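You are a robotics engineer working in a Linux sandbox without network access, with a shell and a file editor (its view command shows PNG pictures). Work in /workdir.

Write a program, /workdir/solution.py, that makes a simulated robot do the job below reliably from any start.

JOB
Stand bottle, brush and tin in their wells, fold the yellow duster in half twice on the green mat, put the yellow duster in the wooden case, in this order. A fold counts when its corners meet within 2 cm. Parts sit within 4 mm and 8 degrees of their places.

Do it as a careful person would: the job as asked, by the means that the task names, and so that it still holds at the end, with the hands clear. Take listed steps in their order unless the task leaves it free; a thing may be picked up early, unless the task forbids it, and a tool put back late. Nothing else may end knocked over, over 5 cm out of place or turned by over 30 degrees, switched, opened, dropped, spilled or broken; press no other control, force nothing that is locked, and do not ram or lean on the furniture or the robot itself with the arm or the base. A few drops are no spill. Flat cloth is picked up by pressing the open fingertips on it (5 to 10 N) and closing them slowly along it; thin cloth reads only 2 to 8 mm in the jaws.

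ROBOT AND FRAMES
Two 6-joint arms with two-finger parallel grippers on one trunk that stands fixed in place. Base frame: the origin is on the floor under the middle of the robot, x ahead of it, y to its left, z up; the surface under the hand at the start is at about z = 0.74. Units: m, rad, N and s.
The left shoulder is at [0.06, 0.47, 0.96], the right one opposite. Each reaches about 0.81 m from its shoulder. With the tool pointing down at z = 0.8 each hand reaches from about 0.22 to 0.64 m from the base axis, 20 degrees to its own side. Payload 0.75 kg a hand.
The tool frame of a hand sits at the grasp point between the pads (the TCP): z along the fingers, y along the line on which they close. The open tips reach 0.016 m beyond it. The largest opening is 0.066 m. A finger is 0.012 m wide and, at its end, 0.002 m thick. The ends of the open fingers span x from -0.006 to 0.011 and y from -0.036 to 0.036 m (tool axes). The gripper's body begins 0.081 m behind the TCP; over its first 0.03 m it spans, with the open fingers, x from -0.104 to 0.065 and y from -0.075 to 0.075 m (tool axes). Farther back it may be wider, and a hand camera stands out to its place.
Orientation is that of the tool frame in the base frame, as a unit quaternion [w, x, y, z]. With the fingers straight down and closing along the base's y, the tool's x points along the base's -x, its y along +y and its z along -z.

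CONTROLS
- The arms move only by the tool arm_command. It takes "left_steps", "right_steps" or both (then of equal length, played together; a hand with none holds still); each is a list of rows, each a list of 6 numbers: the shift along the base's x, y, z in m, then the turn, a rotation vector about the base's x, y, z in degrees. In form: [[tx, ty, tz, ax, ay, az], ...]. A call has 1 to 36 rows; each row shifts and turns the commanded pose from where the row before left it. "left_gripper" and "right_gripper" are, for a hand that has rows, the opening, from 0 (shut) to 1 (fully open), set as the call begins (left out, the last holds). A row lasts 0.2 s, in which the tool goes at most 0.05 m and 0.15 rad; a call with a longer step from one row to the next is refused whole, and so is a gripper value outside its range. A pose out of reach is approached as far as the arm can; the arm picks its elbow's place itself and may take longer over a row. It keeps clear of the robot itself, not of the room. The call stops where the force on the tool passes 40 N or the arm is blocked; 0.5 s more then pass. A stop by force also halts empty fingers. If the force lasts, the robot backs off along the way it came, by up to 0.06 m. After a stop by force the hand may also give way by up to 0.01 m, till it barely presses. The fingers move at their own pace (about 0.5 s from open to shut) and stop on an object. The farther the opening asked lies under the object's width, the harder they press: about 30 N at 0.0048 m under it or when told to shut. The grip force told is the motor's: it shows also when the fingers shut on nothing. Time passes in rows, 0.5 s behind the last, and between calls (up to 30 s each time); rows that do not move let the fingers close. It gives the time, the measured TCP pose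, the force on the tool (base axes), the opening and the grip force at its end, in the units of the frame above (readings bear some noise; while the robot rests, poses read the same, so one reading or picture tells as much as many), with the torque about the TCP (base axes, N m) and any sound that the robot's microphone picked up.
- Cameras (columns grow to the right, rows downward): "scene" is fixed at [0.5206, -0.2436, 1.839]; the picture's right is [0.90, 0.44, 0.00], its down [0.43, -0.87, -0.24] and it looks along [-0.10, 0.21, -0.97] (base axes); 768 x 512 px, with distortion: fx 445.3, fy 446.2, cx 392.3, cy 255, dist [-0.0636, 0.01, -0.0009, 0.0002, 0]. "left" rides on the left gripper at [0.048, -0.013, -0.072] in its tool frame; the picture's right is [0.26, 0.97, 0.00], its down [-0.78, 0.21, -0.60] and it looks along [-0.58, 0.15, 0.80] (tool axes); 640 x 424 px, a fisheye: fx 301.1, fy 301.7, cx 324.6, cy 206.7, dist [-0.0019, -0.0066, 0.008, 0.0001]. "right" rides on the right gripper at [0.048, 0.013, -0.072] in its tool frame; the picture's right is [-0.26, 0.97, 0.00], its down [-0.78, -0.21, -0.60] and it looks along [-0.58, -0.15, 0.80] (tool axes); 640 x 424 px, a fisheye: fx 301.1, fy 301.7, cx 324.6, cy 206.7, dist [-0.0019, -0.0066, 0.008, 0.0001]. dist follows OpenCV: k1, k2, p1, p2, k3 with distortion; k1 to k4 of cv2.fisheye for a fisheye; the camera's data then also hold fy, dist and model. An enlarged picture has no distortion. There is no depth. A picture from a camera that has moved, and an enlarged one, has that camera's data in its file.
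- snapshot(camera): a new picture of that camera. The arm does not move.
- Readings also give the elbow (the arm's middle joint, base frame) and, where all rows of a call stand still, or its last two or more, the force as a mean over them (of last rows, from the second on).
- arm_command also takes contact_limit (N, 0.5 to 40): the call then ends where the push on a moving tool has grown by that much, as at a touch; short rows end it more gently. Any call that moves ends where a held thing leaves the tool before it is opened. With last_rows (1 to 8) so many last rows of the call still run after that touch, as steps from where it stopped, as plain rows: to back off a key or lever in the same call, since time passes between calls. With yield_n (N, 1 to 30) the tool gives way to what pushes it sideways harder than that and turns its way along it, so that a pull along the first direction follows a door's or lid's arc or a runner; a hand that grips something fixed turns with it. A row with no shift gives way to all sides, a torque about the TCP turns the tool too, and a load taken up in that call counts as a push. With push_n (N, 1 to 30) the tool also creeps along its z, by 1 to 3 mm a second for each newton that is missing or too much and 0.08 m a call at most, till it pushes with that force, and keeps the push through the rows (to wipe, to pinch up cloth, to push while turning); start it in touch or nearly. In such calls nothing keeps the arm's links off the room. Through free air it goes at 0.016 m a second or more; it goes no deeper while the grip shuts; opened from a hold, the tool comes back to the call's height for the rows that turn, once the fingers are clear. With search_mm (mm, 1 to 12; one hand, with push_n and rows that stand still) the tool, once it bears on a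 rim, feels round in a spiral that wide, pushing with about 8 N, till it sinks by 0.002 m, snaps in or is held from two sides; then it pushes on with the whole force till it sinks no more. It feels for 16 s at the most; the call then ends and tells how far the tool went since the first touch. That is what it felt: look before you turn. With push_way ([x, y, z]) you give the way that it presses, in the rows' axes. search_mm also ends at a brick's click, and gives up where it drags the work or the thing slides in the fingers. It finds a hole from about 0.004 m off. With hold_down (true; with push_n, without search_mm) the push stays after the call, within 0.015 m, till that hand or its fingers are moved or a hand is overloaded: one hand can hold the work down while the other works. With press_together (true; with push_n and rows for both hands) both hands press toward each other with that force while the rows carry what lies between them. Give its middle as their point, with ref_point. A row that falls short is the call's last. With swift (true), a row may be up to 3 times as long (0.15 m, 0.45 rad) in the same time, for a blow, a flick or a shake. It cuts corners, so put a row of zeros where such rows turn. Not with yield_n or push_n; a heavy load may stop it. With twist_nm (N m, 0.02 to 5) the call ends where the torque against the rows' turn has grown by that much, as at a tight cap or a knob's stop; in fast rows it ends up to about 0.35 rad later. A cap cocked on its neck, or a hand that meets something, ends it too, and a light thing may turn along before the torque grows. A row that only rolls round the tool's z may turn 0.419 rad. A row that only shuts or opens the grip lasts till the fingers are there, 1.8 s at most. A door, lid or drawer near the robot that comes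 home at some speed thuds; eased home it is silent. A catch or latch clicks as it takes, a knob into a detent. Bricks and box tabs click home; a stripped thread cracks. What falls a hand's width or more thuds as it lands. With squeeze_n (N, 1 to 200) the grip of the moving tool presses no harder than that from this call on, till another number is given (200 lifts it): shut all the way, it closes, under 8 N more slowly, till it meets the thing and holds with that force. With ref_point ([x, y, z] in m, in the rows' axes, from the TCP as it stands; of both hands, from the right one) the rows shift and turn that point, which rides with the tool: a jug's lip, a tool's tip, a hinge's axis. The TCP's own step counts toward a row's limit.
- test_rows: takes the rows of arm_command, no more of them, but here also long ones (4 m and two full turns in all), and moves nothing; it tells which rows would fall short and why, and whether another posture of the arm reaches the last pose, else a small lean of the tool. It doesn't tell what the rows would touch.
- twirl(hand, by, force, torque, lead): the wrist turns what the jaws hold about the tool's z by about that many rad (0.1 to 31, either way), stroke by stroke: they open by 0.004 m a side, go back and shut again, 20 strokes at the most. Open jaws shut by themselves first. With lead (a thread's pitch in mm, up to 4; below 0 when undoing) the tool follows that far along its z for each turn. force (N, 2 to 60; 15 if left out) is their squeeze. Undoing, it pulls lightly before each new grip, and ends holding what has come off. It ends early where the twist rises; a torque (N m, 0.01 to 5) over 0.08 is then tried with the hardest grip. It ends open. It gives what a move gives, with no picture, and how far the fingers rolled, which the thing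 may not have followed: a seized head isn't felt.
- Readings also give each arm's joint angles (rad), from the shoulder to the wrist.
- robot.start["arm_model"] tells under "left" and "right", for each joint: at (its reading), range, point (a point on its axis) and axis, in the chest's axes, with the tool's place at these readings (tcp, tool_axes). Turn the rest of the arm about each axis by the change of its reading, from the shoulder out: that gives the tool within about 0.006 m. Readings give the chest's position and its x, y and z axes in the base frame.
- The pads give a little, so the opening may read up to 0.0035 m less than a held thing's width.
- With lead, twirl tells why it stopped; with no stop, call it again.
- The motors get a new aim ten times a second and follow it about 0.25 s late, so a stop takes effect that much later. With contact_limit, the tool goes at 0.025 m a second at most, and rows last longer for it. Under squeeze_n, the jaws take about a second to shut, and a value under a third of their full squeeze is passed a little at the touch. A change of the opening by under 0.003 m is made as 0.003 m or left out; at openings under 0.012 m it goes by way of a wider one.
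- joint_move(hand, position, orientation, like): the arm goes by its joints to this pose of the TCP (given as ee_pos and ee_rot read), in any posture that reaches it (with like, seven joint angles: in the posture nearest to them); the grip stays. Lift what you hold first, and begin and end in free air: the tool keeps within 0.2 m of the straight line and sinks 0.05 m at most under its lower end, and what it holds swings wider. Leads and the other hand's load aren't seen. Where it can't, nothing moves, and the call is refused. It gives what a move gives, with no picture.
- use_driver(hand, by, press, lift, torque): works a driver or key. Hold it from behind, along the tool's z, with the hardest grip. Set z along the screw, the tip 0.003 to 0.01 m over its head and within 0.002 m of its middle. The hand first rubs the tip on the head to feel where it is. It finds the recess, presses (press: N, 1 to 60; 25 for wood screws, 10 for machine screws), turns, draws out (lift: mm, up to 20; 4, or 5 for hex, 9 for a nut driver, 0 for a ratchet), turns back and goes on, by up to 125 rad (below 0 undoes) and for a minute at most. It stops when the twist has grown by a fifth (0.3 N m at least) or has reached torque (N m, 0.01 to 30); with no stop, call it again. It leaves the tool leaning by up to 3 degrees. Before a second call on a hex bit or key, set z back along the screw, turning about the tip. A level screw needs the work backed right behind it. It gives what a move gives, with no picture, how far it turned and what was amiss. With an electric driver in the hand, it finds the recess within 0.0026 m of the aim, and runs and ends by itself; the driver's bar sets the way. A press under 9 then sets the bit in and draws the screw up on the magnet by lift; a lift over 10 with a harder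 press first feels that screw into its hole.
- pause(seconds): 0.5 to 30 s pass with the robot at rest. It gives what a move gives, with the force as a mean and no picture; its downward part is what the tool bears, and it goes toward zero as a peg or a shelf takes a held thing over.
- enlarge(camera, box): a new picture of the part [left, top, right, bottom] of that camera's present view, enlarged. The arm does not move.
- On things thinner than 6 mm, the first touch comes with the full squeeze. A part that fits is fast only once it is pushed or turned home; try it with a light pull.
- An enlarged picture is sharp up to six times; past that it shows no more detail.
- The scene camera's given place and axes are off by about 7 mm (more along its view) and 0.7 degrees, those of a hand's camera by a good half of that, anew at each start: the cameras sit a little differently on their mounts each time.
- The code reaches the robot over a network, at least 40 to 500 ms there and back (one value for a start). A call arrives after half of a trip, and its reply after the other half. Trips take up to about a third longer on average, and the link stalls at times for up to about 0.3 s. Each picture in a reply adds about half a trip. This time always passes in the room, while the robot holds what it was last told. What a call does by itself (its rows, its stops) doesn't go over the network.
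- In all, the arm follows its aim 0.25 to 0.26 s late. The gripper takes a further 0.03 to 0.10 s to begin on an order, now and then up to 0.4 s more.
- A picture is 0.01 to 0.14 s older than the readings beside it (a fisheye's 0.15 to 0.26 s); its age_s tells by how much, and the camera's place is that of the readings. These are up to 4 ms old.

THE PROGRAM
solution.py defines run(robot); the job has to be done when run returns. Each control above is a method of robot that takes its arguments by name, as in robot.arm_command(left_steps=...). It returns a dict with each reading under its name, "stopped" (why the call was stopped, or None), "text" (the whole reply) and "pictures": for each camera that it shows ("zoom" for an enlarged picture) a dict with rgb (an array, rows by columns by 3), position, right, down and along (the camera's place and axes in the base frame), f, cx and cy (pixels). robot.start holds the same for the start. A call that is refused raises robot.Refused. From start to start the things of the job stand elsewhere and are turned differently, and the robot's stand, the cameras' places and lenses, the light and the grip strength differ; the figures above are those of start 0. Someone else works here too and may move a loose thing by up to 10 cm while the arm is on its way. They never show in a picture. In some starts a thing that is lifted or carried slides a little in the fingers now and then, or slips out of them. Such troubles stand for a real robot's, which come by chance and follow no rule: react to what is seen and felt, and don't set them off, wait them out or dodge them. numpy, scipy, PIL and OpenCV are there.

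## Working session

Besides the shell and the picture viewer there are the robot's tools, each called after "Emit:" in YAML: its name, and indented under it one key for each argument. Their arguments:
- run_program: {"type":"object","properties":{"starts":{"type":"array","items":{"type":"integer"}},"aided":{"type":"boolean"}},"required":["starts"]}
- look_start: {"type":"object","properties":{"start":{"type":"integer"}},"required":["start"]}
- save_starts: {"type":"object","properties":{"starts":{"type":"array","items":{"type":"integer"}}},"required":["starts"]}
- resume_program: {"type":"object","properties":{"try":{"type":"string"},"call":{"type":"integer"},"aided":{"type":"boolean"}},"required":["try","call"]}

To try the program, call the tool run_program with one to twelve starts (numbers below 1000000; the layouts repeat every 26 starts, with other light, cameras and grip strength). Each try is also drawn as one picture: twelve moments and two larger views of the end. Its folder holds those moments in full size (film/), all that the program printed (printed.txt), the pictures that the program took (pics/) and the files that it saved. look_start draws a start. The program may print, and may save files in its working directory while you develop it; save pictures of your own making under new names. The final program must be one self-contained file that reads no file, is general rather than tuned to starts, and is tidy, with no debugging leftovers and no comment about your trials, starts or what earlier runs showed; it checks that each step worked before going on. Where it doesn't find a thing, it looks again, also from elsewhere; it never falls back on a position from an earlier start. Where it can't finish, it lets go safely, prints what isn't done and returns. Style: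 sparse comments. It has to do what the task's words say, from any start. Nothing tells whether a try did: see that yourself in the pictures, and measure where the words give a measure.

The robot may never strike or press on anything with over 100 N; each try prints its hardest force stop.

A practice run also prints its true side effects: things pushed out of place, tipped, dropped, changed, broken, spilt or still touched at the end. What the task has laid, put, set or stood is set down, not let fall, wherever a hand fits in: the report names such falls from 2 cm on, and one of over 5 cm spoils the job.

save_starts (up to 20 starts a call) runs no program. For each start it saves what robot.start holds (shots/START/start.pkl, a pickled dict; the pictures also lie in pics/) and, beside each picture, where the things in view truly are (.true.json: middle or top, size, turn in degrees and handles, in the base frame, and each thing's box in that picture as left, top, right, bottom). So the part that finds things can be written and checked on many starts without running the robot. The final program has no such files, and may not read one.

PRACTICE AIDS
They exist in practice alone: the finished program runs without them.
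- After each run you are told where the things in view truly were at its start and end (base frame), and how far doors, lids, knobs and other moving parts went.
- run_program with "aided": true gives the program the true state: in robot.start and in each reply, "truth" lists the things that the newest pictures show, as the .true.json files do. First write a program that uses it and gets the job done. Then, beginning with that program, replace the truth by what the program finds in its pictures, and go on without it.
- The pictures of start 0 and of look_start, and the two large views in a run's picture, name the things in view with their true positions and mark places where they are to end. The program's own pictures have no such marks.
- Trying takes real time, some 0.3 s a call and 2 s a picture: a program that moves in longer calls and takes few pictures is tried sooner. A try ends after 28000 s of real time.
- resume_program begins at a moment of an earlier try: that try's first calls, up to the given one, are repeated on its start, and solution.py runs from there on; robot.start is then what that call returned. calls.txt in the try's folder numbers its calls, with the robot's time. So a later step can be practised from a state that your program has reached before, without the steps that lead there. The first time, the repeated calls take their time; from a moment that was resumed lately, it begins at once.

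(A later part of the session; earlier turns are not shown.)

```bash
cd /workdir && cat cl6.py cl7.py cl8.py cl9.py cm.py e26.py; cat base.py lg.py zm.sh mont.py film.py
```

```text
def tipz(a,side):
    P=a.pose; t=P@np.array([[.0035,s*a.width/2,.016] for s in (1,-1)]); t=t[np.argsort(-(t@side))]; return (t[:,2]-TABLE)*1e3
def level_roll(rig,a,at,inward,op):
    z=[]
    for r,i in ((9,1),(-4,0)):
        P=at(r); a.follow([P+UP*.016,P+UP*.008],.006,free=False,grips={a:op}); press(rig,[a],5); z.append(tipz(a,inward)[i])
    a.follow([P+UP*.014],.01,free=False); print('tips',np.round(z,1)); return (z[1]-z[0])/1e3
def edge_take(rig,a,E,inward,h,outer,inner,f,extra=.0007,shift=1,film=False,steps=4):
    op=outer+inner
    def at(t,r): return reach_pose(a,E+inward*(inner-op/2+shift*op*t/2),h,0,roll_for(h,-inward,r))
    a.follow([at(0,9)+UP*.02],grips={a:op}); a.rebase()
    dz=level_roll(rig,a,lambda r:at(0,r),inward,op)+extra
    roll=lambda t: np.degrees(np.clip(dz/max(op*(1-t),.02),-.2,.2))
    a.rebase(); a.follow([at(0,roll(0))+UP*.012,at(0,roll(0))+UP*.005],.005); press(rig,[a],f); z=a.aim.p[2]-at(0,roll(0)).p[2]; out=[tipz(a,inward)]
    for t in np.linspace(0,1,steps+1)[1:]:
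        if film: a.look()
        rig.play({a:a.line([at(t,roll(t))+UP*z],.02)[-1:]*3},grips={a:op*(1-t)},push_n=f,push_way=[0,0,-1],squeeze_n=200); out.append(tipz(a,inward))
    a.grip(0,1); print('etake',np.round(out,1).tolist(),a.width,((a.pose@TIP-E)@inward*1e3).round()); return E+inward*(inner-op/2+shift*op/2)
def heights(rig,tag): truth(rig,rig.left,''); print(tag,((rig.true[:,2]-TABLE)*1e3).round().astype(int).tolist())
def carry_edge(rig,T,e1,e2,home,lat,inner,f):
    L=rig.left; k=np.array([T(i) for i in range(4)]); m=k.mean(0); d1,d2=(k-m)@e1,(k-m)@e2
    if np.ptp(d1)>.04 or np.ptp(d2)>.04: return
    E=m+e1*d1.min()+e2*(d2.max()+lat); h=wrap(heading(e1)+np.pi/2+.9,np.pi)-.9
    rig.travel({L:reach_pose(L,E+e1*.02,h)+UP*.05},grips={L:.06},rest=1); L.look()
    p=edge_take(rig,L,E,e1,h,.009,inner,f)
    dg=unit(e1+e2); turn=wrap(-np.pi/4-heading(dg)); n=.165; g=flat(-np.pi/4); o=home+[-.092,.065,.005]+rot_z(turn)@(p-m)
    carry(rig,L,[(p+UP*.05,h)],.008,False,0); heights(rig,'z4')
    t=h+turn; carry(rig,L,[(p+dg*.03+UP*.12,h),(p+UP*(n+.05),h),(o+g*(n-.02)+UP*(n+.05),t)],.02,True,0)
    carry(rig,L,[(o+g*(n-.03)+UP*(n-.01),t),(o+g*(n-.09)+UP*(n-.05),t),(o+g*.02+UP*.04,t),(o+UP*.008,t)],.02,True,0)
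    out=-rot_z(turn)@e1
    for w in (.015,.04): L.follow([reach_pose(L,o+UP*.008+out*w/2,t)],.01,grips={L:w})
    L.follow([L.aim+UP*.07],.015); aside(rig,L); zs(rig,home+[-.02,0,0],[.12,.12,0],'CASE')
def edge_take(rig,a,E,inward,h,outer,inner,f,roll=2,shift=.6):
    op=outer+inner; p=E+inward*(inner-op/2); P=reach_pose(a,p,h,0,roll_for(h,-inward,roll))
    near(rig,{a:P},{a:op}); press(rig,[a],f,hold_down=True); z=tipz(a,inward)
    d=inward*shift*op/2; rows=[list(map(float,np.r_[d/5,0,0,0]))]*5+[[0]*6]*3
    kw={a.side+'_gripper':0,'push_n':f,'push_way':[0,0,-1]}
    rig.state=rig.robot.arm_command(**{a.side+'_steps':rows},squeeze_n=30,**kw); a.command=a.command+d; a.q=inverse(a.side,a.aim+d); w=a.width
    if w>.01: rig.state=rig.robot.arm_command(**{a.side+'_steps':rows[-3:]},squeeze_n=200,**kw)
    print('etake',z.round(1),tipz(a,inward).round(1),w,a.width,((a.pose@TIP-E)@inward*1e3).round()); return p+d
def carry_edge(rig,T,e1,e2,home,lat,inner,f,roll):
    L=rig.left; k=np.array([T(i) for i in range(4)]); m=k.mean(0); d1,d2=(k-m)@e1,(k-m)@e2
    if np.ptp(d1)>.04 or np.ptp(d2)>.04: return
    E=m+e1*d1.min()+e2*(d2.max()+lat); h=wrap(heading(e1)+np.pi/2+.9,np.pi)-.9
    rig.travel({L:reach_pose(L,E+e1*.02,h)+UP*.05},grips={L:.06},rest=1); E=hand_sight(L).edge(E,-e1)
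    p=edge_take(rig,L,E,e1,h,.007,inner,f,roll); L.look()
    turn=wrap(-np.pi/2-heading(e1)); n=.145-inner; g=-Y; o=home+[-.095,.073,.005]+rot_z(turn)@(E+e1*inner-m)
    carry(rig,L,[(p+UP*.05,h)],.008,False,0); heights(rig,'z4')
    t=h+turn; carry(rig,L,[(p+e1*.04+UP*.1,h),(p+e1*.06+UP*(n+.07),h),(o+g*(n-.01)+UP*(n+.07),t)],.02,True,0)
    carry(rig,L,[(o+g*(n-.01)+UP*(n+.01),t),(o+g*(n-.05)+UP*(n-.02),t),(o+g*.015+UP*.04,t),(o+UP*.012,t)],.015,True,0); L.look()
    L.grip(.03,3); L.look(); L.follow([L.aim-g*.035+UP*.004,L.aim-g*.045+UP*.05],.01); aside(rig,L); zs(rig,home+[-.02,0,0],[.12,.12,0],'CASE'); errs(rig,'e3',np.pi/2,[(0,3),(1,3),(2,3)])
def fold1(rig,d=.022,mode=0):
    L,R=rig.arms; q=np.pi/4
    A,B,C,D=k=Sight(zs(rig,[.5,-.15,TABLE],[.3,.35,0],'')).quad(); gauge=(k-rig.true).mean(0)*[1,1,0]
    T=lambda i: at_height(rig.true[i].reshape(-1,3).mean(0)+gauge,TABLE)
    yaw=heading(D-A+C-B); H=[Hold(L,A,-q,-q,[-.1,.1],d),Hold(R,B,q,q,[-.1,-.1],d)]; take(rig,H,yaw,.15)
    P=Pair(rig,H,yaw); y=-q; o=np.array([.355,.063,TABLE]); P.drape(yaw,o,y,.253-d*.7); zs(rig,o+flat(y)*.06,[.2,.2,.05],'')
    m=T([2,3]); y=heading(np.cross(T(3)-T(2),UP)); u=flat(y)
    P.go([(m+u*.09+UP*.09,y),(m+u*.025+UP*.04,y)],.015); truth(rig,L,''); R.look(); K=T(3),T(2); k0=rig.true
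    P.go([(T([2,3])+UP*.02,y)],.01); z=[.005,.014,.005][mode]
    [a.rebase() for a in rig.arms]; both(rig,{h.arm:[h.pose(k+UP*z,y)] for h,k in zip(H,K)},.006); truth(rig,L,''); R.look(); errs(rig,'held',y,[(0,3),(1,2)])
    print('tip',[((h.arm.pose@TIP-h.pose(k+UP*z,y)@TIP)@rot_z(y)*1e3).round().astype(int).tolist() for h,k in zip(H,K)])
    op=2*d+.006 if mode<2 else .02; rig.play({a:[a.q]*4 for a in rig.arms},grips={a:op for a in rig.arms}); truth(rig,L,''); R.look(); errs(rig,'open',y,[(0,3),(1,2)])
    both(rig,{h.arm:[h.arm.aim-flat(y+h.inward)*.004+UP*.02,h.arm.aim+UP*.06] for h in H},.01)
    aside(rig); s=Sight(zs(rig,o+flat(y)*.06,[.18,.18,0],'FOLD1'),low=(.17,-.6),high=(.8,.19)); errs(rig,'e1',y,[(0,3),(1,2)])
    print('moved',((rig.true-k0)[[3,2]]@rot_z(y)*1e3)[:,:2].round().astype(int).tolist())
    c=s.outline; k=np.array([c[(c@flat(y+np.radians(a))).argmax()] for a in (135,-135,-45,45)])
    return k,T
def raw(rig,a,d,n,rest=0,**kw):
    rig.state=rig.robot.arm_command(**{a.side+'_steps':[list(map(float,np.r_[d/n,0,0,0]))]*n+[[0]*6]*rest},**kw)
    a.command=a.command+d; a.q=inverse(a.side,a.aim+d)
    if rig.state['stopped']: print('STOP',rig.state['stopped']); a.resync()
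def jog(rig,a,E,inward,run,op=.045,f=2,tilt=0):
    """push with the fingers' edges till they stand at E"""
    h=wrap(heading(inward)-heading(E-SHOULDER[a.side]),np.pi)+heading(E-SHOULDER[a.side]); fwd=np.sign(flat(h)@inward)
    P=reach_pose(a,E-inward*(run+.005),h,tilt*fwd)
    rig.travel({a:P+UP*.05},grips={a:op}); near(rig,{a:P},{}); press(rig,[a],f,hold_down=True)
    kw=dict(push_n=f,push_way=[0,0,-1],hold_down=True)
    raw(rig,a,inward*run,int(run/.004)+1,1,**kw)
    for _ in range(2):
        left=(E-a.pose@TIP)@inward-.005
        if left>.0015: raw(rig,a,inward*left,int(left/.004)+1,1,**kw)
    a.look(); z=tipz(a,inward).round(1); left=(E-a.pose@TIP)@inward-.005
    a.resync(); a.follow([a.pose-inward*.006+UP*.008,a.pose-inward*.012+UP*.05],.015,free=False); return z,round(left*1e3)
def settle2(rig,goals,tries=2,within=.002):
    for _ in range(tries):
        if max(norm(a.pose.p-P.p) for a,P in goals.items())<within: break
        [a.rebase() for a in goals]; both(rig,{a:[P] for a,P in goals.items()},.008)
def fold1(rig,d=.022,over=0,wide=.003,short=.008):
    L,R=rig.arms; q=np.pi/4
    A,B,C,D=k=Sight(zs(rig,[.5,-.15,TABLE],[.3,.35,0],'')).quad(); gauge=(k-rig.true).mean(0)*[1,1,0]
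    T=lambda i: at_height(rig.true[i].reshape(-1,3).mean(0)+gauge,TABLE)
    yaw=heading(D-A+C-B); H=[Hold(L,A,-q,-q,[-.1,.1],d),Hold(R,B,q,q,[-.1,-.1],d)]; take(rig,H,yaw,.15)
    P=Pair(rig,H,yaw); y=-q; o=np.array([.355,.063,TABLE]); P.drape(yaw,o,y,.253-d*.7); zs(rig,o+flat(y)*.06,[.2,.2,.05],'')
    m=T([2,3]); y=heading(np.cross(T(3)-T(2),UP)); u=flat(y); s=np.cross(UP,u)
    P.go([(m+u*.09+UP*.09,y),(m+u*.025+UP*.04,y)],.015); truth(rig,L,''); K=T(3)-u*(over-short)+s*wide,T(2)-u*over-s*wide; k0=rig.true
    P.go([(T([2,3])-u*over+UP*.018,y)],.01)
    settle2(rig,{h.arm:h.pose(k+UP*.014,y) for h,k in zip(H,K)})
    [a.rebase() for a in rig.arms]; both(rig,{h.arm:[h.pose(k+UP*.006,y)] for h,k in zip(H,K)},.006)
    print('tip',[((h.arm.pose@TIP-h.pose(k+UP*.006,y)@TIP)@rot_z(y)*1e3).round().astype(int).tolist() for h,k in zip(H,K)])
    rig.play({a:[a.q]*4 for a in rig.arms},grips={a:.02 for a in rig.arms})
    both(rig,{h.arm:[h.arm.aim-flat(y+h.inward)*.004+UP*.02,h.arm.aim+UP*.06] for h in H},.01)
    aside(rig); zs(rig,o+flat(y)*.06,[.18,.18,0],'FOLD1'); errs(rig,'e1',y,[(0,3),(1,2)])
    return T,u,s,y,o
def glide(rig,a,poses,**kw):
    rows=[]
    for P,Q in zip(poses,poses[1:]):
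        g=P.gap(Q); rows.append(list(map(float,np.r_[g[:3],np.degrees(g[3:])]))); a.command=a.command.nudged(g); a.q=inverse(a.side,a.aim.nudged(g))
    rig.state=rig.robot.arm_command(**{a.side+'_steps':rows},**kw)
    if rig.state['stopped']: print('STOP',rig.state['stopped']); a.resync()
def close_on(rig,a,poses,f):
    kw={a.side+'_gripper':0,'push_n':f,'push_way':[0,0,-1]}
    glide(rig,a,poses+poses[-1:]*3,squeeze_n=30,**kw)
    if a.width>.012: print('stall',a.width); glide(rig,a,poses[-1:]*4,squeeze_n=200,**kw)
def edge_take(rig,a,E,inward,h,outer,inner,f,roll,roll2,shift):
    op=outer+inner; p=E+inward*(inner-op/2)
    at=lambda t:reach_pose(a,p+inward*shift*op/2*t,h,0,roll_for(h,-inward,roll+(roll2-roll)*t))+UP*np.sin(np.radians(roll))*op/2*(1-t)
    near(rig,{a:at(0)},{a:op}); press(rig,[a],f,hold_down=True); z=tipz(a,inward)
    close_on(rig,a,[at(t) for t in np.linspace(0,1,5)],f); a.resync()
    print('etake',z.round(1),tipz(a,inward).round(1),a.width,((a.pose@TIP-E)@inward*1e3).round()); return at_height(a.pose@TIP,TABLE)
def corner_take(rig,a,K,h,depth,more,f):
    P=reach_pose(a,K+flat(h)*depth,h,0); near(rig,{a:P},{a:.066}); press(rig,[a],f,hold_down=True); z=tipz(a,X)
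    close_on(rig,a,[P+flat(h)*more*t for t in np.linspace(0,1,5)],f); a.resync()
    print('ctake',z.round(1),tipz(a,X).round(1),a.width,((a.pose@TIP-K)@flat(h)*1e3).round()); return at_height(a.pose@TIP,TABLE)
def fold2(rig,T,take,lat=.048,inner=.034,side=.005,ahead=0):
    L=rig.left; s=unit(T([0,3])-T([1,2])); v=np.cross(s,UP); h=heading(v); E=T([1,2])+v*lat; G=T([0,3]); k0=rig.true
    rig.travel({L:reach_pose(L,E+s*.02,h)+UP*.05},grips={L:.06},rest=1); E=hand_sight(L).edge(E,-s); cut=(T([1,2])-E)@s
    p=edge_take(rig,L,E,s,h,.008,inner,*take); L.look()
    carry(rig,L,[(p+UP*.015,h)],.008,False,0); b=G+v*(lat+side)-s*(inner-cut-ahead); r=(b-p)@s/2
    P=[(p+(b-p)*(1-np.cos(t*np.pi))/2+UP*(.014+(r-.03)*np.sin(t*np.pi)),h) for t in np.linspace(0,1,9)[1:]]
    carry(rig,L,P,.015,True,0); L.settle(reach_pose(L,*P[-1]),.002,2); truth(rig,L,''); errs(rig,'held',heading(s),[(0,3),(1,3),(2,3)])
    L.follow([L.aim+s*.03],.008,grips={L:.066}); L.look(); L.follow([L.aim+s*.02+UP*.008,L.aim+s*.04+UP*.05],.01); aside(rig)
    zs(rig,G+(v-s)*.06,[.11,.11,0],'FOLD2'); errs(rig,'e2',heading(s),[(0,3),(1,3),(2,3)]); print('Dmoved',((rig.true-k0)[3]@rot_z(heading(s))*1e3).round())
    return s,v
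def carry_case(rig,T,e1,e2,home,corner,take):
    L=rig.left; k=np.array([T(i) for i in range(4)]); m=k.mean(0); d1,d2=(k-m)@e1,(k-m)@e2
    if np.ptp(d1)>.05 or np.ptp(d2)>.05: return
    turn=wrap(-np.pi/2-heading(e1)); R=rot_z(turn)
    if corner:
        K=m+e1*d1.min()+e2*d2.min(); g0=unit(e1+e2); h=wrap(heading(g0)+.9,np.pi)-.9
        if flat(h)@g0<0: h+=np.pi*(1 if h<0 else -1)
        rig.travel({L:reach_pose(L,K+g0*.024,h)+UP*.05},grips={L:.066},rest=1); L.look(); p=ref=corner_take(rig,L,K,h,.024,*take); n=.15
    else:
        E=m+e1*d1.min()+e2*(d2.max()+.04); h=wrap(heading(e1)+np.pi/2+.9,np.pi)-.9; g0=e1; inner=.045
        rig.travel({L:reach_pose(L,E+e1*.02,h)+UP*.05},grips={L:.06},rest=1); E=hand_sight(L).edge(E,-e1)
        p=edge_take(rig,L,E,e1,h,.008,inner,*take); ref=E+e1*inner; n=.1
    L.look(); g=R@g0; o=home+[-.095,.073,.005]+R@(ref-m); t=h+turn
    carry(rig,L,[(p+UP*.05,h)],.008,False,0); heights(rig,'z4')
    carry(rig,L,[(p+g0*.04+UP*.1,h),(p+g0*.06+UP*(n+.07),h),(o+g*(n-.01)+UP*(n+.07),t)],.02,True,0)
    carry(rig,L,[(o+g*(n-.01)+UP*(n+.01),t),(o+g*(n-.05)+UP*(n-.02),t),(o+g*.015+UP*.04,t),(o+UP*.01,t)],.015,True,0); L.look()
    if corner: L.grip(.03,3); L.look(); L.follow([L.aim-g*.004+UP*.02,L.aim+UP*.06],.01)
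    else: L.follow([L.aim-g*.025],.008,grips={L:.06}); L.look(); L.follow([L.aim+UP*.06],.01)
    aside(rig,L); zs(rig,home+[-.02,0,0],[.12,.12,0],'CASE'); errs(rig,'e3',np.pi/2,[(0,3),(1,3),(2,3)])
def close_on(rig,a,poses,depth,op):
    P=poses[0]; a.rebase(); a.follow([P+UP*.035,P+UP*.014],.03,grips={a:op}); a.follow([P+UP*.012,P+UP*.004],.004); a.rebase()
    f0=a.reading('force')[2]; S=a.pose; glide(rig,a,[S.toward(P-UP*depth,t) for t in (0,.33,.67,1,1,1)]); z=tipz(a,poses[-1].R[:,1]); f1=a.reading('force')[2]
    kw={a.side+'_gripper':0}
    glide(rig,a,poses+poses[-1:]*3,squeeze_n=30,**kw)
    if a.width>.012: print('stall',a.width); glide(rig,a,poses[-1:]*4,squeeze_n=200,**kw)
    print('take',z.round(1),tipz(a,X).mean().round(1),'F',f0,f1,a.reading('force')[2],a.width); a.resync()
def edge_take(rig,a,E,inward,h,outer,inner,depth,roll,roll2,shift):
    op=outer+inner; p=E+inward*(inner-op/2)
    at=lambda t:reach_pose(a,p+inward*shift*op/2*t,h,0,roll_for(h,-inward,roll+(roll2-roll)*t))+UP*np.sin(np.radians(roll))*op/2*(1-t)
    close_on(rig,a,[at(t) for t in np.linspace(0,1,5)],depth,op)
    print(((a.pose@TIP-E)@inward*1e3).round()); return at_height(a.pose@TIP,TABLE)
def corner_take(rig,a,K,h,depth,more,f):
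    P=reach_pose(a,K+flat(h)*depth,h,0)
    close_on(rig,a,[P+flat(h)*more*t for t in np.linspace(0,1,5)],f,.066)
    print(((a.pose@TIP-K)@flat(h)*1e3).round()); return at_height(a.pose@TIP,TABLE)
def tips(a,inward):
    t=a.pose@np.array([[.0035,s*a.width/2,.016] for s in (1,-1)]); return t[np.argsort(-(t@inward))]
def side_shot(rig,R,p,r=.04):
    pic=Picture(rig.state['pictures']['right']) if 0 else rig.cam
    rig.robot.enlarge(camera=R.side,box=pic.box(cube(p,[r,r,.015])*1.0))
def step_take(rig,a,E,inward,h,outer,inner,depth,roll,lead,film=None,n=6,ramp=0):
    op=outer+inner; at=lambda r:reach_pose(a,E+inward*(inner-op/2),h,0,roll_for(h,-inward,r))+UP*np.sin(np.radians(abs(roll)))*op/2; P=at(roll)
    a.rebase(); a.follow([P+UP*.035,P+UP*.014],.03,grips={a:op}); a.follow([P+UP*.012,P+UP*.004],.004); a.rebase()
    f0=np.array(a.reading('force')); S=a.pose; glide(rig,a,[S.toward(P-UP*depth,t) for t in (0,.33,.67,1,1,1)]); ref=tips(a,inward)[0]@inward; out=[]
    def note():
        t=tips(a,inward); f=np.array(a.reading('force'))-f0; y=a.pose.R[:,1]*np.sign(a.pose.R[:,1]@inward)
        out.append('%d,%d z%.1f r%.1f F%d,%d'%(*((t-E)@inward*1e3).round(),(t[1,2]-TABLE)*1e3,np.degrees(y[2]),f@inward,f[2]))
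        if film: film()
    note(); raw(rig,a,inward*lead,2,1)
    for i,w in enumerate(np.linspace(op,0,n+1)[1:]):
        d=inward*(op/n/2*(i<n-1)+.7*np.clip(ref-tips(a,inward)[0]@inward,-.006,.006)); Q=at(roll+ramp/n)
        glide(rig,a,[P,P.toward(Q,.5)+d/2,Q+d,Q+d],squeeze_n=200,**{a.side+'_gripper':w/FULL_OPEN}); note()
    print('take',' / '.join(out),a.width); a.resync(); return at_height(a.pose@TIP,TABLE)
def flip2(rig,T,p,E,s,v,lat,inner,cut,side=.005,ahead=0):
    L=rig.left; h=heading(v); G=T([0,3]); k0=rig.true
    carry(rig,L,[(p+UP*.015,h)],.008,False,0); truth(rig,L,''); errs(rig,'lift',heading(s),[(0,3),(1,2)]); b=G+v*(lat+side)-s*(inner-cut-ahead); r=(b-p)@s/2
    P=[(p+(b-p)*(1-np.cos(t*np.pi))/2+UP*(.014+(r-.03)*np.sin(t*np.pi)),h) for t in np.linspace(0,1,9)[1:]]
    carry(rig,L,P,.015,True,0); L.settle(reach_pose(L,*P[-1]),.002,2); truth(rig,L,''); errs(rig,'held',heading(s),[(0,3),(1,3),(2,3)])
    L.follow([L.aim+s*.03],.008,grips={L:.066}); L.look(); L.follow([L.aim+s*.02+UP*.008,L.aim+s*.04+UP*.05],.01); aside(rig)
    zs(rig,G+(v-s)*.06,[.11,.11,0],'FOLD2'); errs(rig,'e2',heading(s),[(0,3),(1,3),(2,3)])
def low_drag(rig,T,e1,e2,home,more,z):
    L=rig.left; k=np.array([T(i) for i in range(4)]); m=k.mean(0); d1,d2=(k-m)@e1,(k-m)@e2
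    if np.ptp(d1)>.05 or np.ptp(d2)>.05: return
    turn=wrap(-np.pi/2-heading(e1)); R=rot_z(turn); K=m+e1*d1.min()+e2*d2.min(); g0=unit(e1+e2); h=heading(g0)
    rig.travel({L:reach_pose(L,K+g0*.024,h)+UP*.05},grips={L:.066},rest=1); L.look(); p=corner_take(rig,L,K,h,.024,more,.008); L.look()
    o=home+[-.095,.073,.005]+R@(p-m); t=h+turn
    carry(rig,L,[(p+UP*z,h)],.008,False,0); heights(rig,'z4')
    carry(rig,L,[(o+[.06,-.15,z],h+turn*.2),(o+[.04,-.06,z],h+turn*.7),(o+[.01,-.012,z*.5],t),(o+UP*.01,t)],.015,True,0); L.look()
    L.grip(.04,3); L.look(); L.follow([L.aim-R@g0*.004+UP*.02,L.aim+UP*.06],.01)
    aside(rig,L); zs(rig,home+[-.02,0,0],[.12,.12,0],'CASE'); errs(rig,'e3',np.pi/2,[(0,3),(1,3),(2,3)])
def lowest(P): return (P@SKIN[:81])[:,2].min()-TABLE
def scoop_at(rig,a,P,op,depth=.004,more=np.zeros(3)):
    a.rebase(); a.follow([P+UP*.035,P+UP*.014],.03,grips={a:op}); a.follow([P+UP*.012,P+UP*.004],.004); a.rebase()
    f0=a.reading('force')[2]; S=a.pose; glide(rig,a,[S.toward(P-UP*depth,t) for t in (0,.33,.67,1,1,1)]); z=(a.pose@TIP)[2]-TABLE; f1=a.reading('force')[2]
    for _ in range(3):
        glide(rig,a,[P+more*t for t in (0,.25,.5,.75,1,1,1,1)],squeeze_n=30,**{a.side+'_gripper':0})
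        if a.width<.012: break
        more=more*0
    print('scoop z%.1f F%.0f w%.4f'%(z*1e3,f1-f0,a.width)); a.resync(); return at_height(a.pose@TIP,TABLE)
def tilt_flip_path(p,e,s,v,R0,R1,high,out,z1,n=10):
    P=[]
    for t in np.linspace(0,1,n+1)[1:]:
        R=Pose(p,R0).toward(Pose(p,R1),min(1,t*1.15)).R; q=p+(e-p)*(1-np.cos(t*np.pi))/2+(UP*high-v*out)*np.sin(t*np.pi)+UP*(.012+(z1-.012)*t); Q=Pose(q-R@TIP,R)
        P.append(Q+UP*max(0,.012-lowest(Q)))
    return P
def fold1(rig,d=.022,over=0,wide=.003,short=.008,o=np.array([.385,.05,TABLE])):
    L,R=rig.arms; q=np.pi/4
    A,B,C,D=k=Sight(zs(rig,[.5,-.15,TABLE],[.3,.35,0],'')).quad(); gauge=(k-rig.true).mean(0)*[1,1,0]
    T=lambda i: at_height(rig.true[i].reshape(-1,3).mean(0)+gauge,TABLE)
    yaw=heading(D-A+C-B); H=[Hold(L,A,-q,-q,[-.1,.1],d),Hold(R,B,q,q,[-.1,-.1],d)]; take(rig,H,yaw,.15)
    P=Pair(rig,H,yaw); y=-q; P.drape(yaw,o,y,.253-d*.7); zs(rig,o+flat(y)*.06,[.2,.2,.05],'')
    m=T([2,3]); y=heading(np.cross(T(3)-T(2),UP)); u=flat(y); s=np.cross(UP,u)
    P.go([(m+u*.09+UP*.09,y),(m+u*.025+UP*.04,y)],.015); truth(rig,L,''); K=T(3)-u*(over-short)+s*wide,T(2)-u*over-s*(wide+.005); k0=rig.true
    P.go([(T([2,3])-u*over+UP*.018,y)],.01)
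    settle2(rig,{h.arm:h.pose(k+UP*.014,y) for h,k in zip(H,K)})
    [a.rebase() for a in rig.arms]; both(rig,{h.arm:[h.pose(k+UP*.006,y)] for h,k in zip(H,K)},.006)
    rig.play({a:[a.q]*4 for a in rig.arms},grips={a:.02 for a in rig.arms})
    both(rig,{h.arm:[h.arm.aim-flat(y+h.inward)*.004+UP*.02,h.arm.aim+UP*.06] for h in H},.01)
    aside(rig); zs(rig,o+flat(y)*.06,[.18,.18,0],'FOLD1'); errs(rig,'e1',y,[(0,3),(1,2)])
    return T,u,s,y,o
def tip_points(R,width=0):
    return np.array([[x,s*width/2,.016] for x in (-.0015,.0085) for s in (-1,1)])@R.T
def on_tips(p,R,width=0):
    t=tip_points(R,width); return Pose(p-np.r_[t.mean(0)[:2],t[:,2].min()],R)
def touch_point(a,width=None):
    P=a.pose; t=tip_points(P.R,a.width if width is None else width); return P.p+np.r_[t.mean(0)[:2],t[:,2].min()]
def nudge(rig,gaps,n=2,rest=1,grips=None,**kw):
    gaps={a:np.r_[g,np.zeros(6-len(g))] for a,g in gaps.items()}
    n=max(n,int(max(max(norm(g[:3])/.04,norm(g[3:])/.12) for g in gaps.values()))+1)
    rows={a.side+'_steps':[list(map(float,np.r_[g[:3],np.degrees(g[3:])]/n))]*n+[[0]*6]*rest for a,g in gaps.items()}
    kw.update({a.side+'_gripper':float(np.clip(w/FULL_OPEN,0,1)) for a,w in (grips or {}).items()})
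    rig.state=rig.robot.arm_command(**rows,**kw)
    for a,g in gaps.items(): a.command=a.command.nudged(g); a.q=inverse(a.side,a.aim.nudged(g))
    if rig.state['stopped']:
        print('STOP',rig.state['stopped'][:70])
        for a in gaps: a.resync()
    return rig.state['stopped']
def land(rig,goals,depth,grips=None):
    for a in goals: a.rebase()
    both(rig,{a:[P+UP*.035,P+UP*.014] for a,P in goals.items()},grips=grips)
    for a in goals: a.rebase()
    both(rig,{a:[P+UP*.012,P+UP*.004] for a,P in goals.items()},.004)
    for a in goals: a.rebase()
    f0={a:a.reading('force')[2] for a in goals}
    nudge(rig,{a:a.pose.gap(P-UP*depth) for a,P in goals.items()},3,2)
    return [round(a.reading('force')[2]-f0[a]) for a in goals]
def lift_off(rig,arms,z=.05):
    for a in arms: a.q=a.joints
    both(rig,{a:[a.aim+UP*.004,a.aim+UP*.012] for a in arms},.004); both(rig,{a:[a.aim+UP*z] for a in arms},.02)
def press_drag(rig,goals,moves,depth):
    F=land(rig,goals,depth,{a:0 for a in goals}); end={a:a.pose.p+moves[a] for a in goals}; z=[round((touch_point(a)[2]-TABLE)*1e3,1) for a in goals]; n=0
    for n in range(5):
        left={a:(end[a]-a.pose.p)*[1,1,0] for a in goals}
        if max(map(norm,left.values()))<.0015: break
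        nudge(rig,left,3,1)
    print('pd F',F,'z',z,n,[round(norm((end[a]-a.pose.p)[:2])*1e3) for a in goals])
def gaps(rig,tag,s,pairs):
    truth(rig,rig.left,''); errs(rig,tag,heading(s),pairs)
def aside(rig,*arms):
    for _ in range(3):
        if not rig.travel({a:Pose([.3,a.sign*.5,.98],tool_axes(-a.sign*.3)) for a in arms or rig.arms}): break
        print('STOP aside',rig.state['stopped'][30:70])
def reachable(arm,p,R):
    out=np.cross(UP,flat(heading(SHOULDER[arm.side]-p))); best=None
    for t in sorted(np.arange(-.4,.85,.025),key=abs):
        P=on_tips(p,rot(out*t)@R); s=slack(inverse(arm.side,P))
        if s>.12: return P
        if best is None or s>best[0]: best=s,P
    print('out of reach',arm.side,p,round(best[0],2)); return best[1]
def take_corner(rig,a,p,R,op,depth=.003):
    P=on_tips(p,R,op); F=land(rig,{a:P},depth,{a:op})
    for _ in range(3):
        nudge(rig,{a:np.zeros(3)},7,0,{a:0},squeeze_n=30)
        if a.width<.012: break
    print('scoop F',F,'z%.1f'%((touch_point(a)[2]-TABLE)*1e3),a.width); a.resync()
def peel_path(a,p,M,s,v,R0,R1,r,phi,end,n=12):
    out=[]; w=v*np.cos(phi)+UP*np.sin(phi); a0=np.arctan2((p-M)@v,-(p-M)@s); a1=np.arctan2((end-M)@v,-(end-M)@s)
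    on=lambda th:M+r*(w*np.sin(th)-s*np.cos(th))
    for t in np.linspace(0,1,n+1)[1:]:
        q=on(a0+(a1-a0)*t)+(p-on(a0))*max(0,1-t*3)+(end-on(a1))*max(0,t*3-2)+s*.025*np.sin(min(t*2,1)*np.pi)
        Q=reachable(a,q,Pose(p,R0).toward(Pose(p,R1),min(1,t*1.15)).R); out.append(Q+UP*max(0,.012-lowest(Q)))
    return out
def run(robot):
    rig,case=surveyed(robot); L,R=rig.arms
    V=[2,8,10,3,13,22,28,34,36,29,39,48].index(START)
    phi=np.radians([20,35,50][V%3]); slot=[.009,.022][V//3%2]; d=[.02,.016][V//6]; print('variant',V,round(np.degrees(phi)),slot,d)
    home=np.array([.44,.39,TABLE]); slide(rig,case,home); aside(rig)
    T,v,s,y,o=fold1(rig,.022,0,.003,0,np.array([.378,.06,TABLE])); pairs=[(0,3),(1,2)]
    s=unit(T(3)-T(2)); v=np.cross(s,UP); errs(rig,'a',heading(s),pairs); k0=rig.true
    if norm(T(1)-T(2))>.05: return
    g=unit(s+v); K=max(T(1),T(2),key=lambda p:p@g); K=T([1,2])+g*((K-T([1,2]))@g); G=T([0,3]); M=T([2,3]); R0=tool_axes(heading(g),.75); R1=tool_axes(heading(s-v),-.8)
    rig.travel({L:reach_pose(L,K+g*d,heading(g),.3)+UP*.05},grips={L:.064},rest=1)
    p=K+g*d; L.follow([on_tips(p,R0)+UP*.04]); take_corner(rig,L,p,R0,.066); L.follow([on_tips(p+UP*.012,R0)],.008,free=False)
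    e=unit(s-v); path=peel_path(L,p+UP*.012,M,s,v,R0,R1,.107,phi,G-s*.036+v*.022+UP*.018); all4=[(0,3),(1,3),(2,3)]
    rig.travel({R:tip_pose(M+v*.26-s*.05+UP*.12,heading(-v)-.2,.45)},grips={R:.066})
    for i in range(0,12,3):
        r=L.follow(path[i:i+3],.015,rest=1); R.look()
        if r: print('STOP',r)
    gaps(rig,'held',s,all4)
    L.grip(slot,6); R.look(); gaps(rig,'slot',s,all4); Q=L.aim
    for _ in range(2):
        if not L.follow([Q+e*.03,Q+e*.05+UP*.02,Q+e*.06+UP*.06],.008): break
    aside(rig); zs(rig,G+(v-s)*.06,[.11,.11,0],'FOLD2'); errs(rig,'e2',heading(s),all4); print('D',((rig.true-k0)[3]@rot_z(heading(s))*1e3).round())
for _f in sorted(__import__('glob').glob('src/[a-y]_*.py'))+['dev.py']: exec(open('/workdir/'+_f).read())
np.set_printoptions(linewidth=200,suppress=True,precision=4)
def draw(pic,shape,pose,hidden=None,im=None,k=1):
    if im is None: im=cv2.resize(pic.rgb,None,fx=k,fy=k,interpolation=cv2.INTER_CUBIC)
    pts,uv,n,step=seen_edges(pic,shape,pose,hidden)
    if len(uv)==0: return im
    off=match_edges(cv2.GaussianBlur(pic.rgb.astype(np.float32),(0,0),.7),uv,n,step,2.5)
    for p,o in zip(uv,off): cv2.circle(im,tuple(np.round(((p+.5)*k-.5)*8).astype(int)),9,(0,255,255) if abs(o)<1 else (255,0,255),-1,cv2.LINE_AA,3)
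    return im
def sheet(ims,cols,w,out='v/a.png'):
    ims=[cv2.resize(i,(w,int(i.shape[0]*w/i.shape[1])),interpolation=cv2.INTER_AREA) for i in ims]; rows=[]
    for i in range(0,len(ims),cols):
        r=ims[i:i+cols]; h=max(x.shape[0] for x in r); R=np.zeros((h,w*cols,3),np.uint8)
        for j,x in enumerate(r): R[:x.shape[0],j*w:(j+1)*w]=x
        rows.append(R)
    cv2.imwrite(out,np.vstack(rows)[...,::-1])
import sys,re,glob,os
run=sys.argv[1]; skip=tuple(sys.argv[2].split(',')) if len(sys.argv)>2 else ('@',)
rows=[]
for d in glob.glob(f'runs/{run}_start*'):
    out=[]
    for l in open(d+'/log.txt'):
        l=l.strip()
        if ' top ' in l: l=re.sub(r' w \[.*\]\] top 0\.',' z',l).replace(' open','')
        if l.startswith(skip): continue
        l=l.replace(', ',',').replace('],[',';').replace('[','').replace(']','')
        out.append(l[:230] if not l.startswith('STOP') else l[:45])
    m=re.search(r'variant (\d+)',' '.join(out)); rows.append((int(m.group(1)) if m else 0,d.split('start')[1]+' '+'|'.join(out)))
for _,r in sorted(rows): print(r)
# zm.sh RUN "idx list (from the end, 1=last)" cols width starts...
r=$1; ix=$2; c=$3; w=$4; shift 4; f=""
for i in $ix; do for s in "$@"; do f="$f $(ls runs/${r}_start$s/pics/*zoom.png | tail -$i | head -1)"; done; done
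python3 mont.py v/a.png $c $w $f
import sys
from PIL import Image, ImageDraw
def mont(out, files, cols=3, w=512):
    ims=[Image.open(f).convert('RGB') for f in files]
    ims=[im.resize((w,int(im.height*w/im.width)),Image.LANCZOS) for im in ims]
    rows=[ims[i:i+cols] for i in range(0,len(ims),cols)]
    H=sum(max(im.height for im in r) for r in rows)
    W=Image.new('RGB',(w*cols,H)); y=0; k=0
    for r in rows:
        for i,im in enumerate(r):
            ImageDraw.Draw(im).text((4,4),files[k].split('/')[-1],fill=(255,0,255)); k+=1
            W.paste(im,(i*w,y))
        y+=max(im.height for im in r)
    W.save(out)
if __name__=='__main__':
    mont(sys.argv[1],sys.argv[4:],int(sys.argv[2]),int(sys.argv[3]))
import sys,glob,json,cv2,numpy as np
run,w=sys.argv[1],int(sys.argv[2]); rows=[]
for s in sys.argv[3:]:
    fs=[f for f in sorted(glob.glob(f'runs/{run}_start{s}/pics/*zoom.png')) if json.load(open(f[:-3]+'json'))['position'][2]<1.3]
    ims=[cv2.imread(f) for f in fs]; ims=[cv2.resize(((i/255.)**.6*255).astype(np.uint8),(w,w*2//3),interpolation=cv2.INTER_AREA) for i in ims]
    cv2.putText(ims[0],s,(3,12),0,.45,(255,0,255),1); rows.append(ims)
n=max(map(len,rows)); cv2.imwrite('v/a.png',np.vstack([np.hstack(r+[r[0]*0]*(n-len(r))) for r in rows]))
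```

View /workdir/start0/pics/000_scene.png

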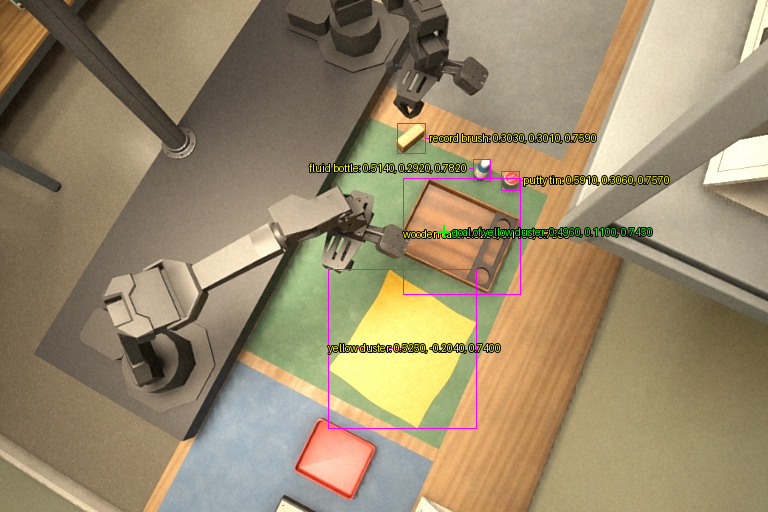

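```bash
cd /workdir && ls runs | tail -14; ls runs/034_start2; cat runs/034_start2/printed.txt | head -40; cat shots/0/pics/*scene*.true.json | head -150; bash zm.sh 034 "1" 6 260 2 8 10 3 13 22 28 34 36 29 39 48
```

```text
033_start48
033_start8
034_start10
034_start13
034_start2
034_start22
034_start28
034_start29
034_start3
034_start34
034_start36
034_start39
034_start48
034_start8
calls.txt
film
film.png
log.txt
pics
printed.txt
solution.py
{"time_s": 0.0, "things": [{"name": "fluid bottle", "centre": [0.514, 0.292, 0.782], "size": [0.032, 0.032, 0.084], "yaw": -84.0, "tilt": 0, "foot_top_z": [0.74, 0.824], "box": [473, 159, 490, 181]}, {"name": "record brush", "centre": [0.303, 0.301, 0.759], "size": [0.08, 0.03, 0.038], "yaw": 68.0, "tilt": 0, "foot_top_z": [0.74, 0.778], "box": [397, 123, 425, 153]}, {"name": "putty tin", "centre": [0.591, 0.306, 0.757], "size": [0.04, 0.04, 0.034], "yaw": -131.0, "tilt": 0, "foot_top_z": [0.74, 0.774], "box": [501, 171, 519, 190]}, {"name": "yellow duster", "centre": [0.525, -0.204, 0.74], "corners": [[0.382, -0.331, 0.741], [0.634, -0.359, 0.741], [0.659, -0.071, 0.743], [0.407, -0.043, 0.741]], "top_z": 0.743, "own_corners": [[0.407, -0.043, 0.741], [0.382, -0.331, 0.741], [0.634, -0.359, 0.741], [0.659, -0.071, 0.743]], "lies_open": 1.0, "box": [328, 269, 476, 428]}, {"name": "green mat", "top": [0.435, -0.03, 0.74], "size": [0.7, 0.53], "yaw": 90.0}, {"name": "wooden case", "top": [0.496, 0.11, 0.745], "size": [0.196, 0.188], "yaw": -90.0}, {"name": "wooden case", "centre": [0.525, 0.11, 0.755], "size": [0.21, 0.26, 0.03], "yaw": -90.0, "tilt": 0, "foot_top_z": [0.74, 0.77], "box": [403, 178, 520, 294]}]}
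```

View /workdir/v/a.png

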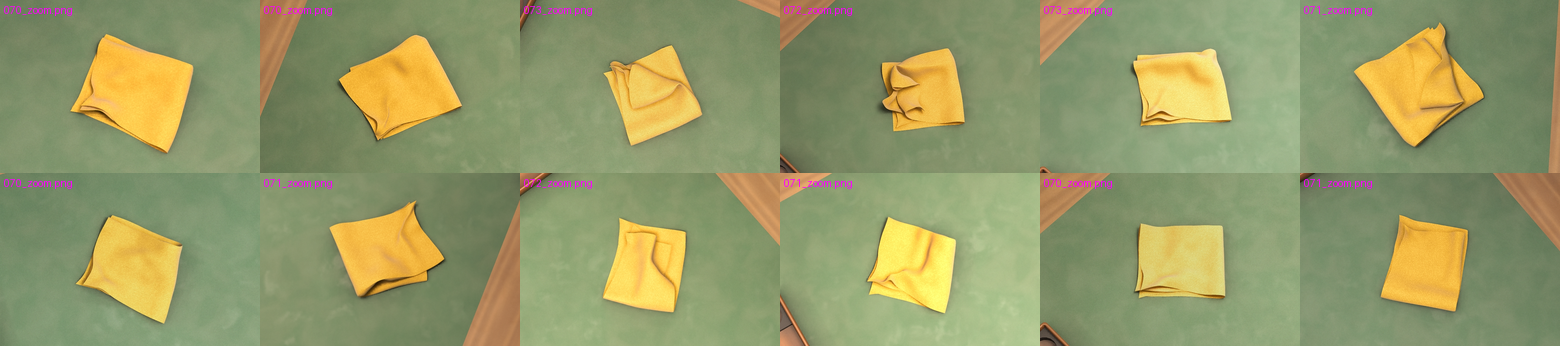

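```bash
cd /workdir && cat runs/0[23]*/log.txt | grep -a STOP | sed 's/[0-9.]\+/N/g' | cut -c1-200 | sort | uniq -c | sort -rn | head; cat runs/034_start2/log.txt; ls runs/034_start2/pics | grep png | tr '\n' ' '; cut -c1-160 runs/034_start2/calls.txt | sed -n 18,45p
```

```text
     13 STOP stopped in row N (left hand): the force on the tool passed its limit at N N (the readings are from after the stop); the commanded pose is now the measured one
      9 STOP stopped in row N (left hand): the held thing left the tool; the commanded pose is now the measured one
      7 STOP stopped in row N (right hand): the held thing left the tool; the commanded pose is now the measured one
      5 STOP stopped in row N (right hand): the force on the tool passed its limit at N N (the readings are from after the stop); the commanded pose is now the measured one
      2 STOP stopped in row N (left hand): the force on the tool passed its limit a
      1 STOP stopped in row N (right hand): the force on the tool passed its limit at N N (the readings are from after the stop) (hand on the other arm); the commanded pose is now the measured one
variant 0 20 0.009 0.02
w [0.0017, 0.0015]
w [0.0015, 0.0015]
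FOLD1 w [0.0196, 0.0205] [[500, 131, 745], [317, -83, 742], [311, -79, 741], [505, 135, 741]] top 0.76 open 0.54 AD 8 BC 7 max 289
e1 [[-1, -6, 4], [7, 1, 1]]
a [[-6, 1, 4], [1, -7, 1]]
scoop F [2] z2.7 0.0023
held [[-1, 6, 2], [-26, -28, 37], [-21, -24, 35]]
slot [[-1, 6, 2], [-16, -24, 36], [-15, -24, 33]]
FOLD2 w [0.0084, 0.0659] [[479, 134, 743], [470, 122, 764], [478, 119, 759], [484, 131, 741]] top 0.778 open 0.27 AD 6 BC 10 max 28
e2 [[-1, 6, 2], [-16, 4, 23], [-13, -4, 18]]
D [-17.  13.   0.]
000_left.png 000_right.png 000_scene.png 012_zoom.png 015_left.png 016_right.png 026_left.png 029_zoom.png 031_left.png 041_zoom.png 054_right.png 057_right.png 059_right.png 062_right.png 063_left.png 065_right.png 066_left.png 070_zoom.png 18 40.0 s arm_command
19 41.6 s pause
20 41.7 s snapshot
21 45.1 s arm_command
22 45.2 s enlarge
23 47.6 s arm_command
24 47.7 s snapshot
25 49.2 s arm_command
26 50.2 s arm_command
27 51.1 s arm_command
28 52.1 s arm_command
29 53.7 s arm_command
30 55.9 s arm_command
31 59.5 s arm_command
32 59.6 s enlarge
33 65.0 s arm_command
34 66.0 s arm_command
35 67.1 s arm_command
36 68.5 s arm_command
37 70.1 s arm_command
38 73.1 s arm_command
39 74.3 s arm_command
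40 78.1 s arm_command
41 80.7 s arm_command
42 80.8 s snapshot
43 83.4 s arm_command
44 83.5 s snapshot
45 86.2 s arm_command
```

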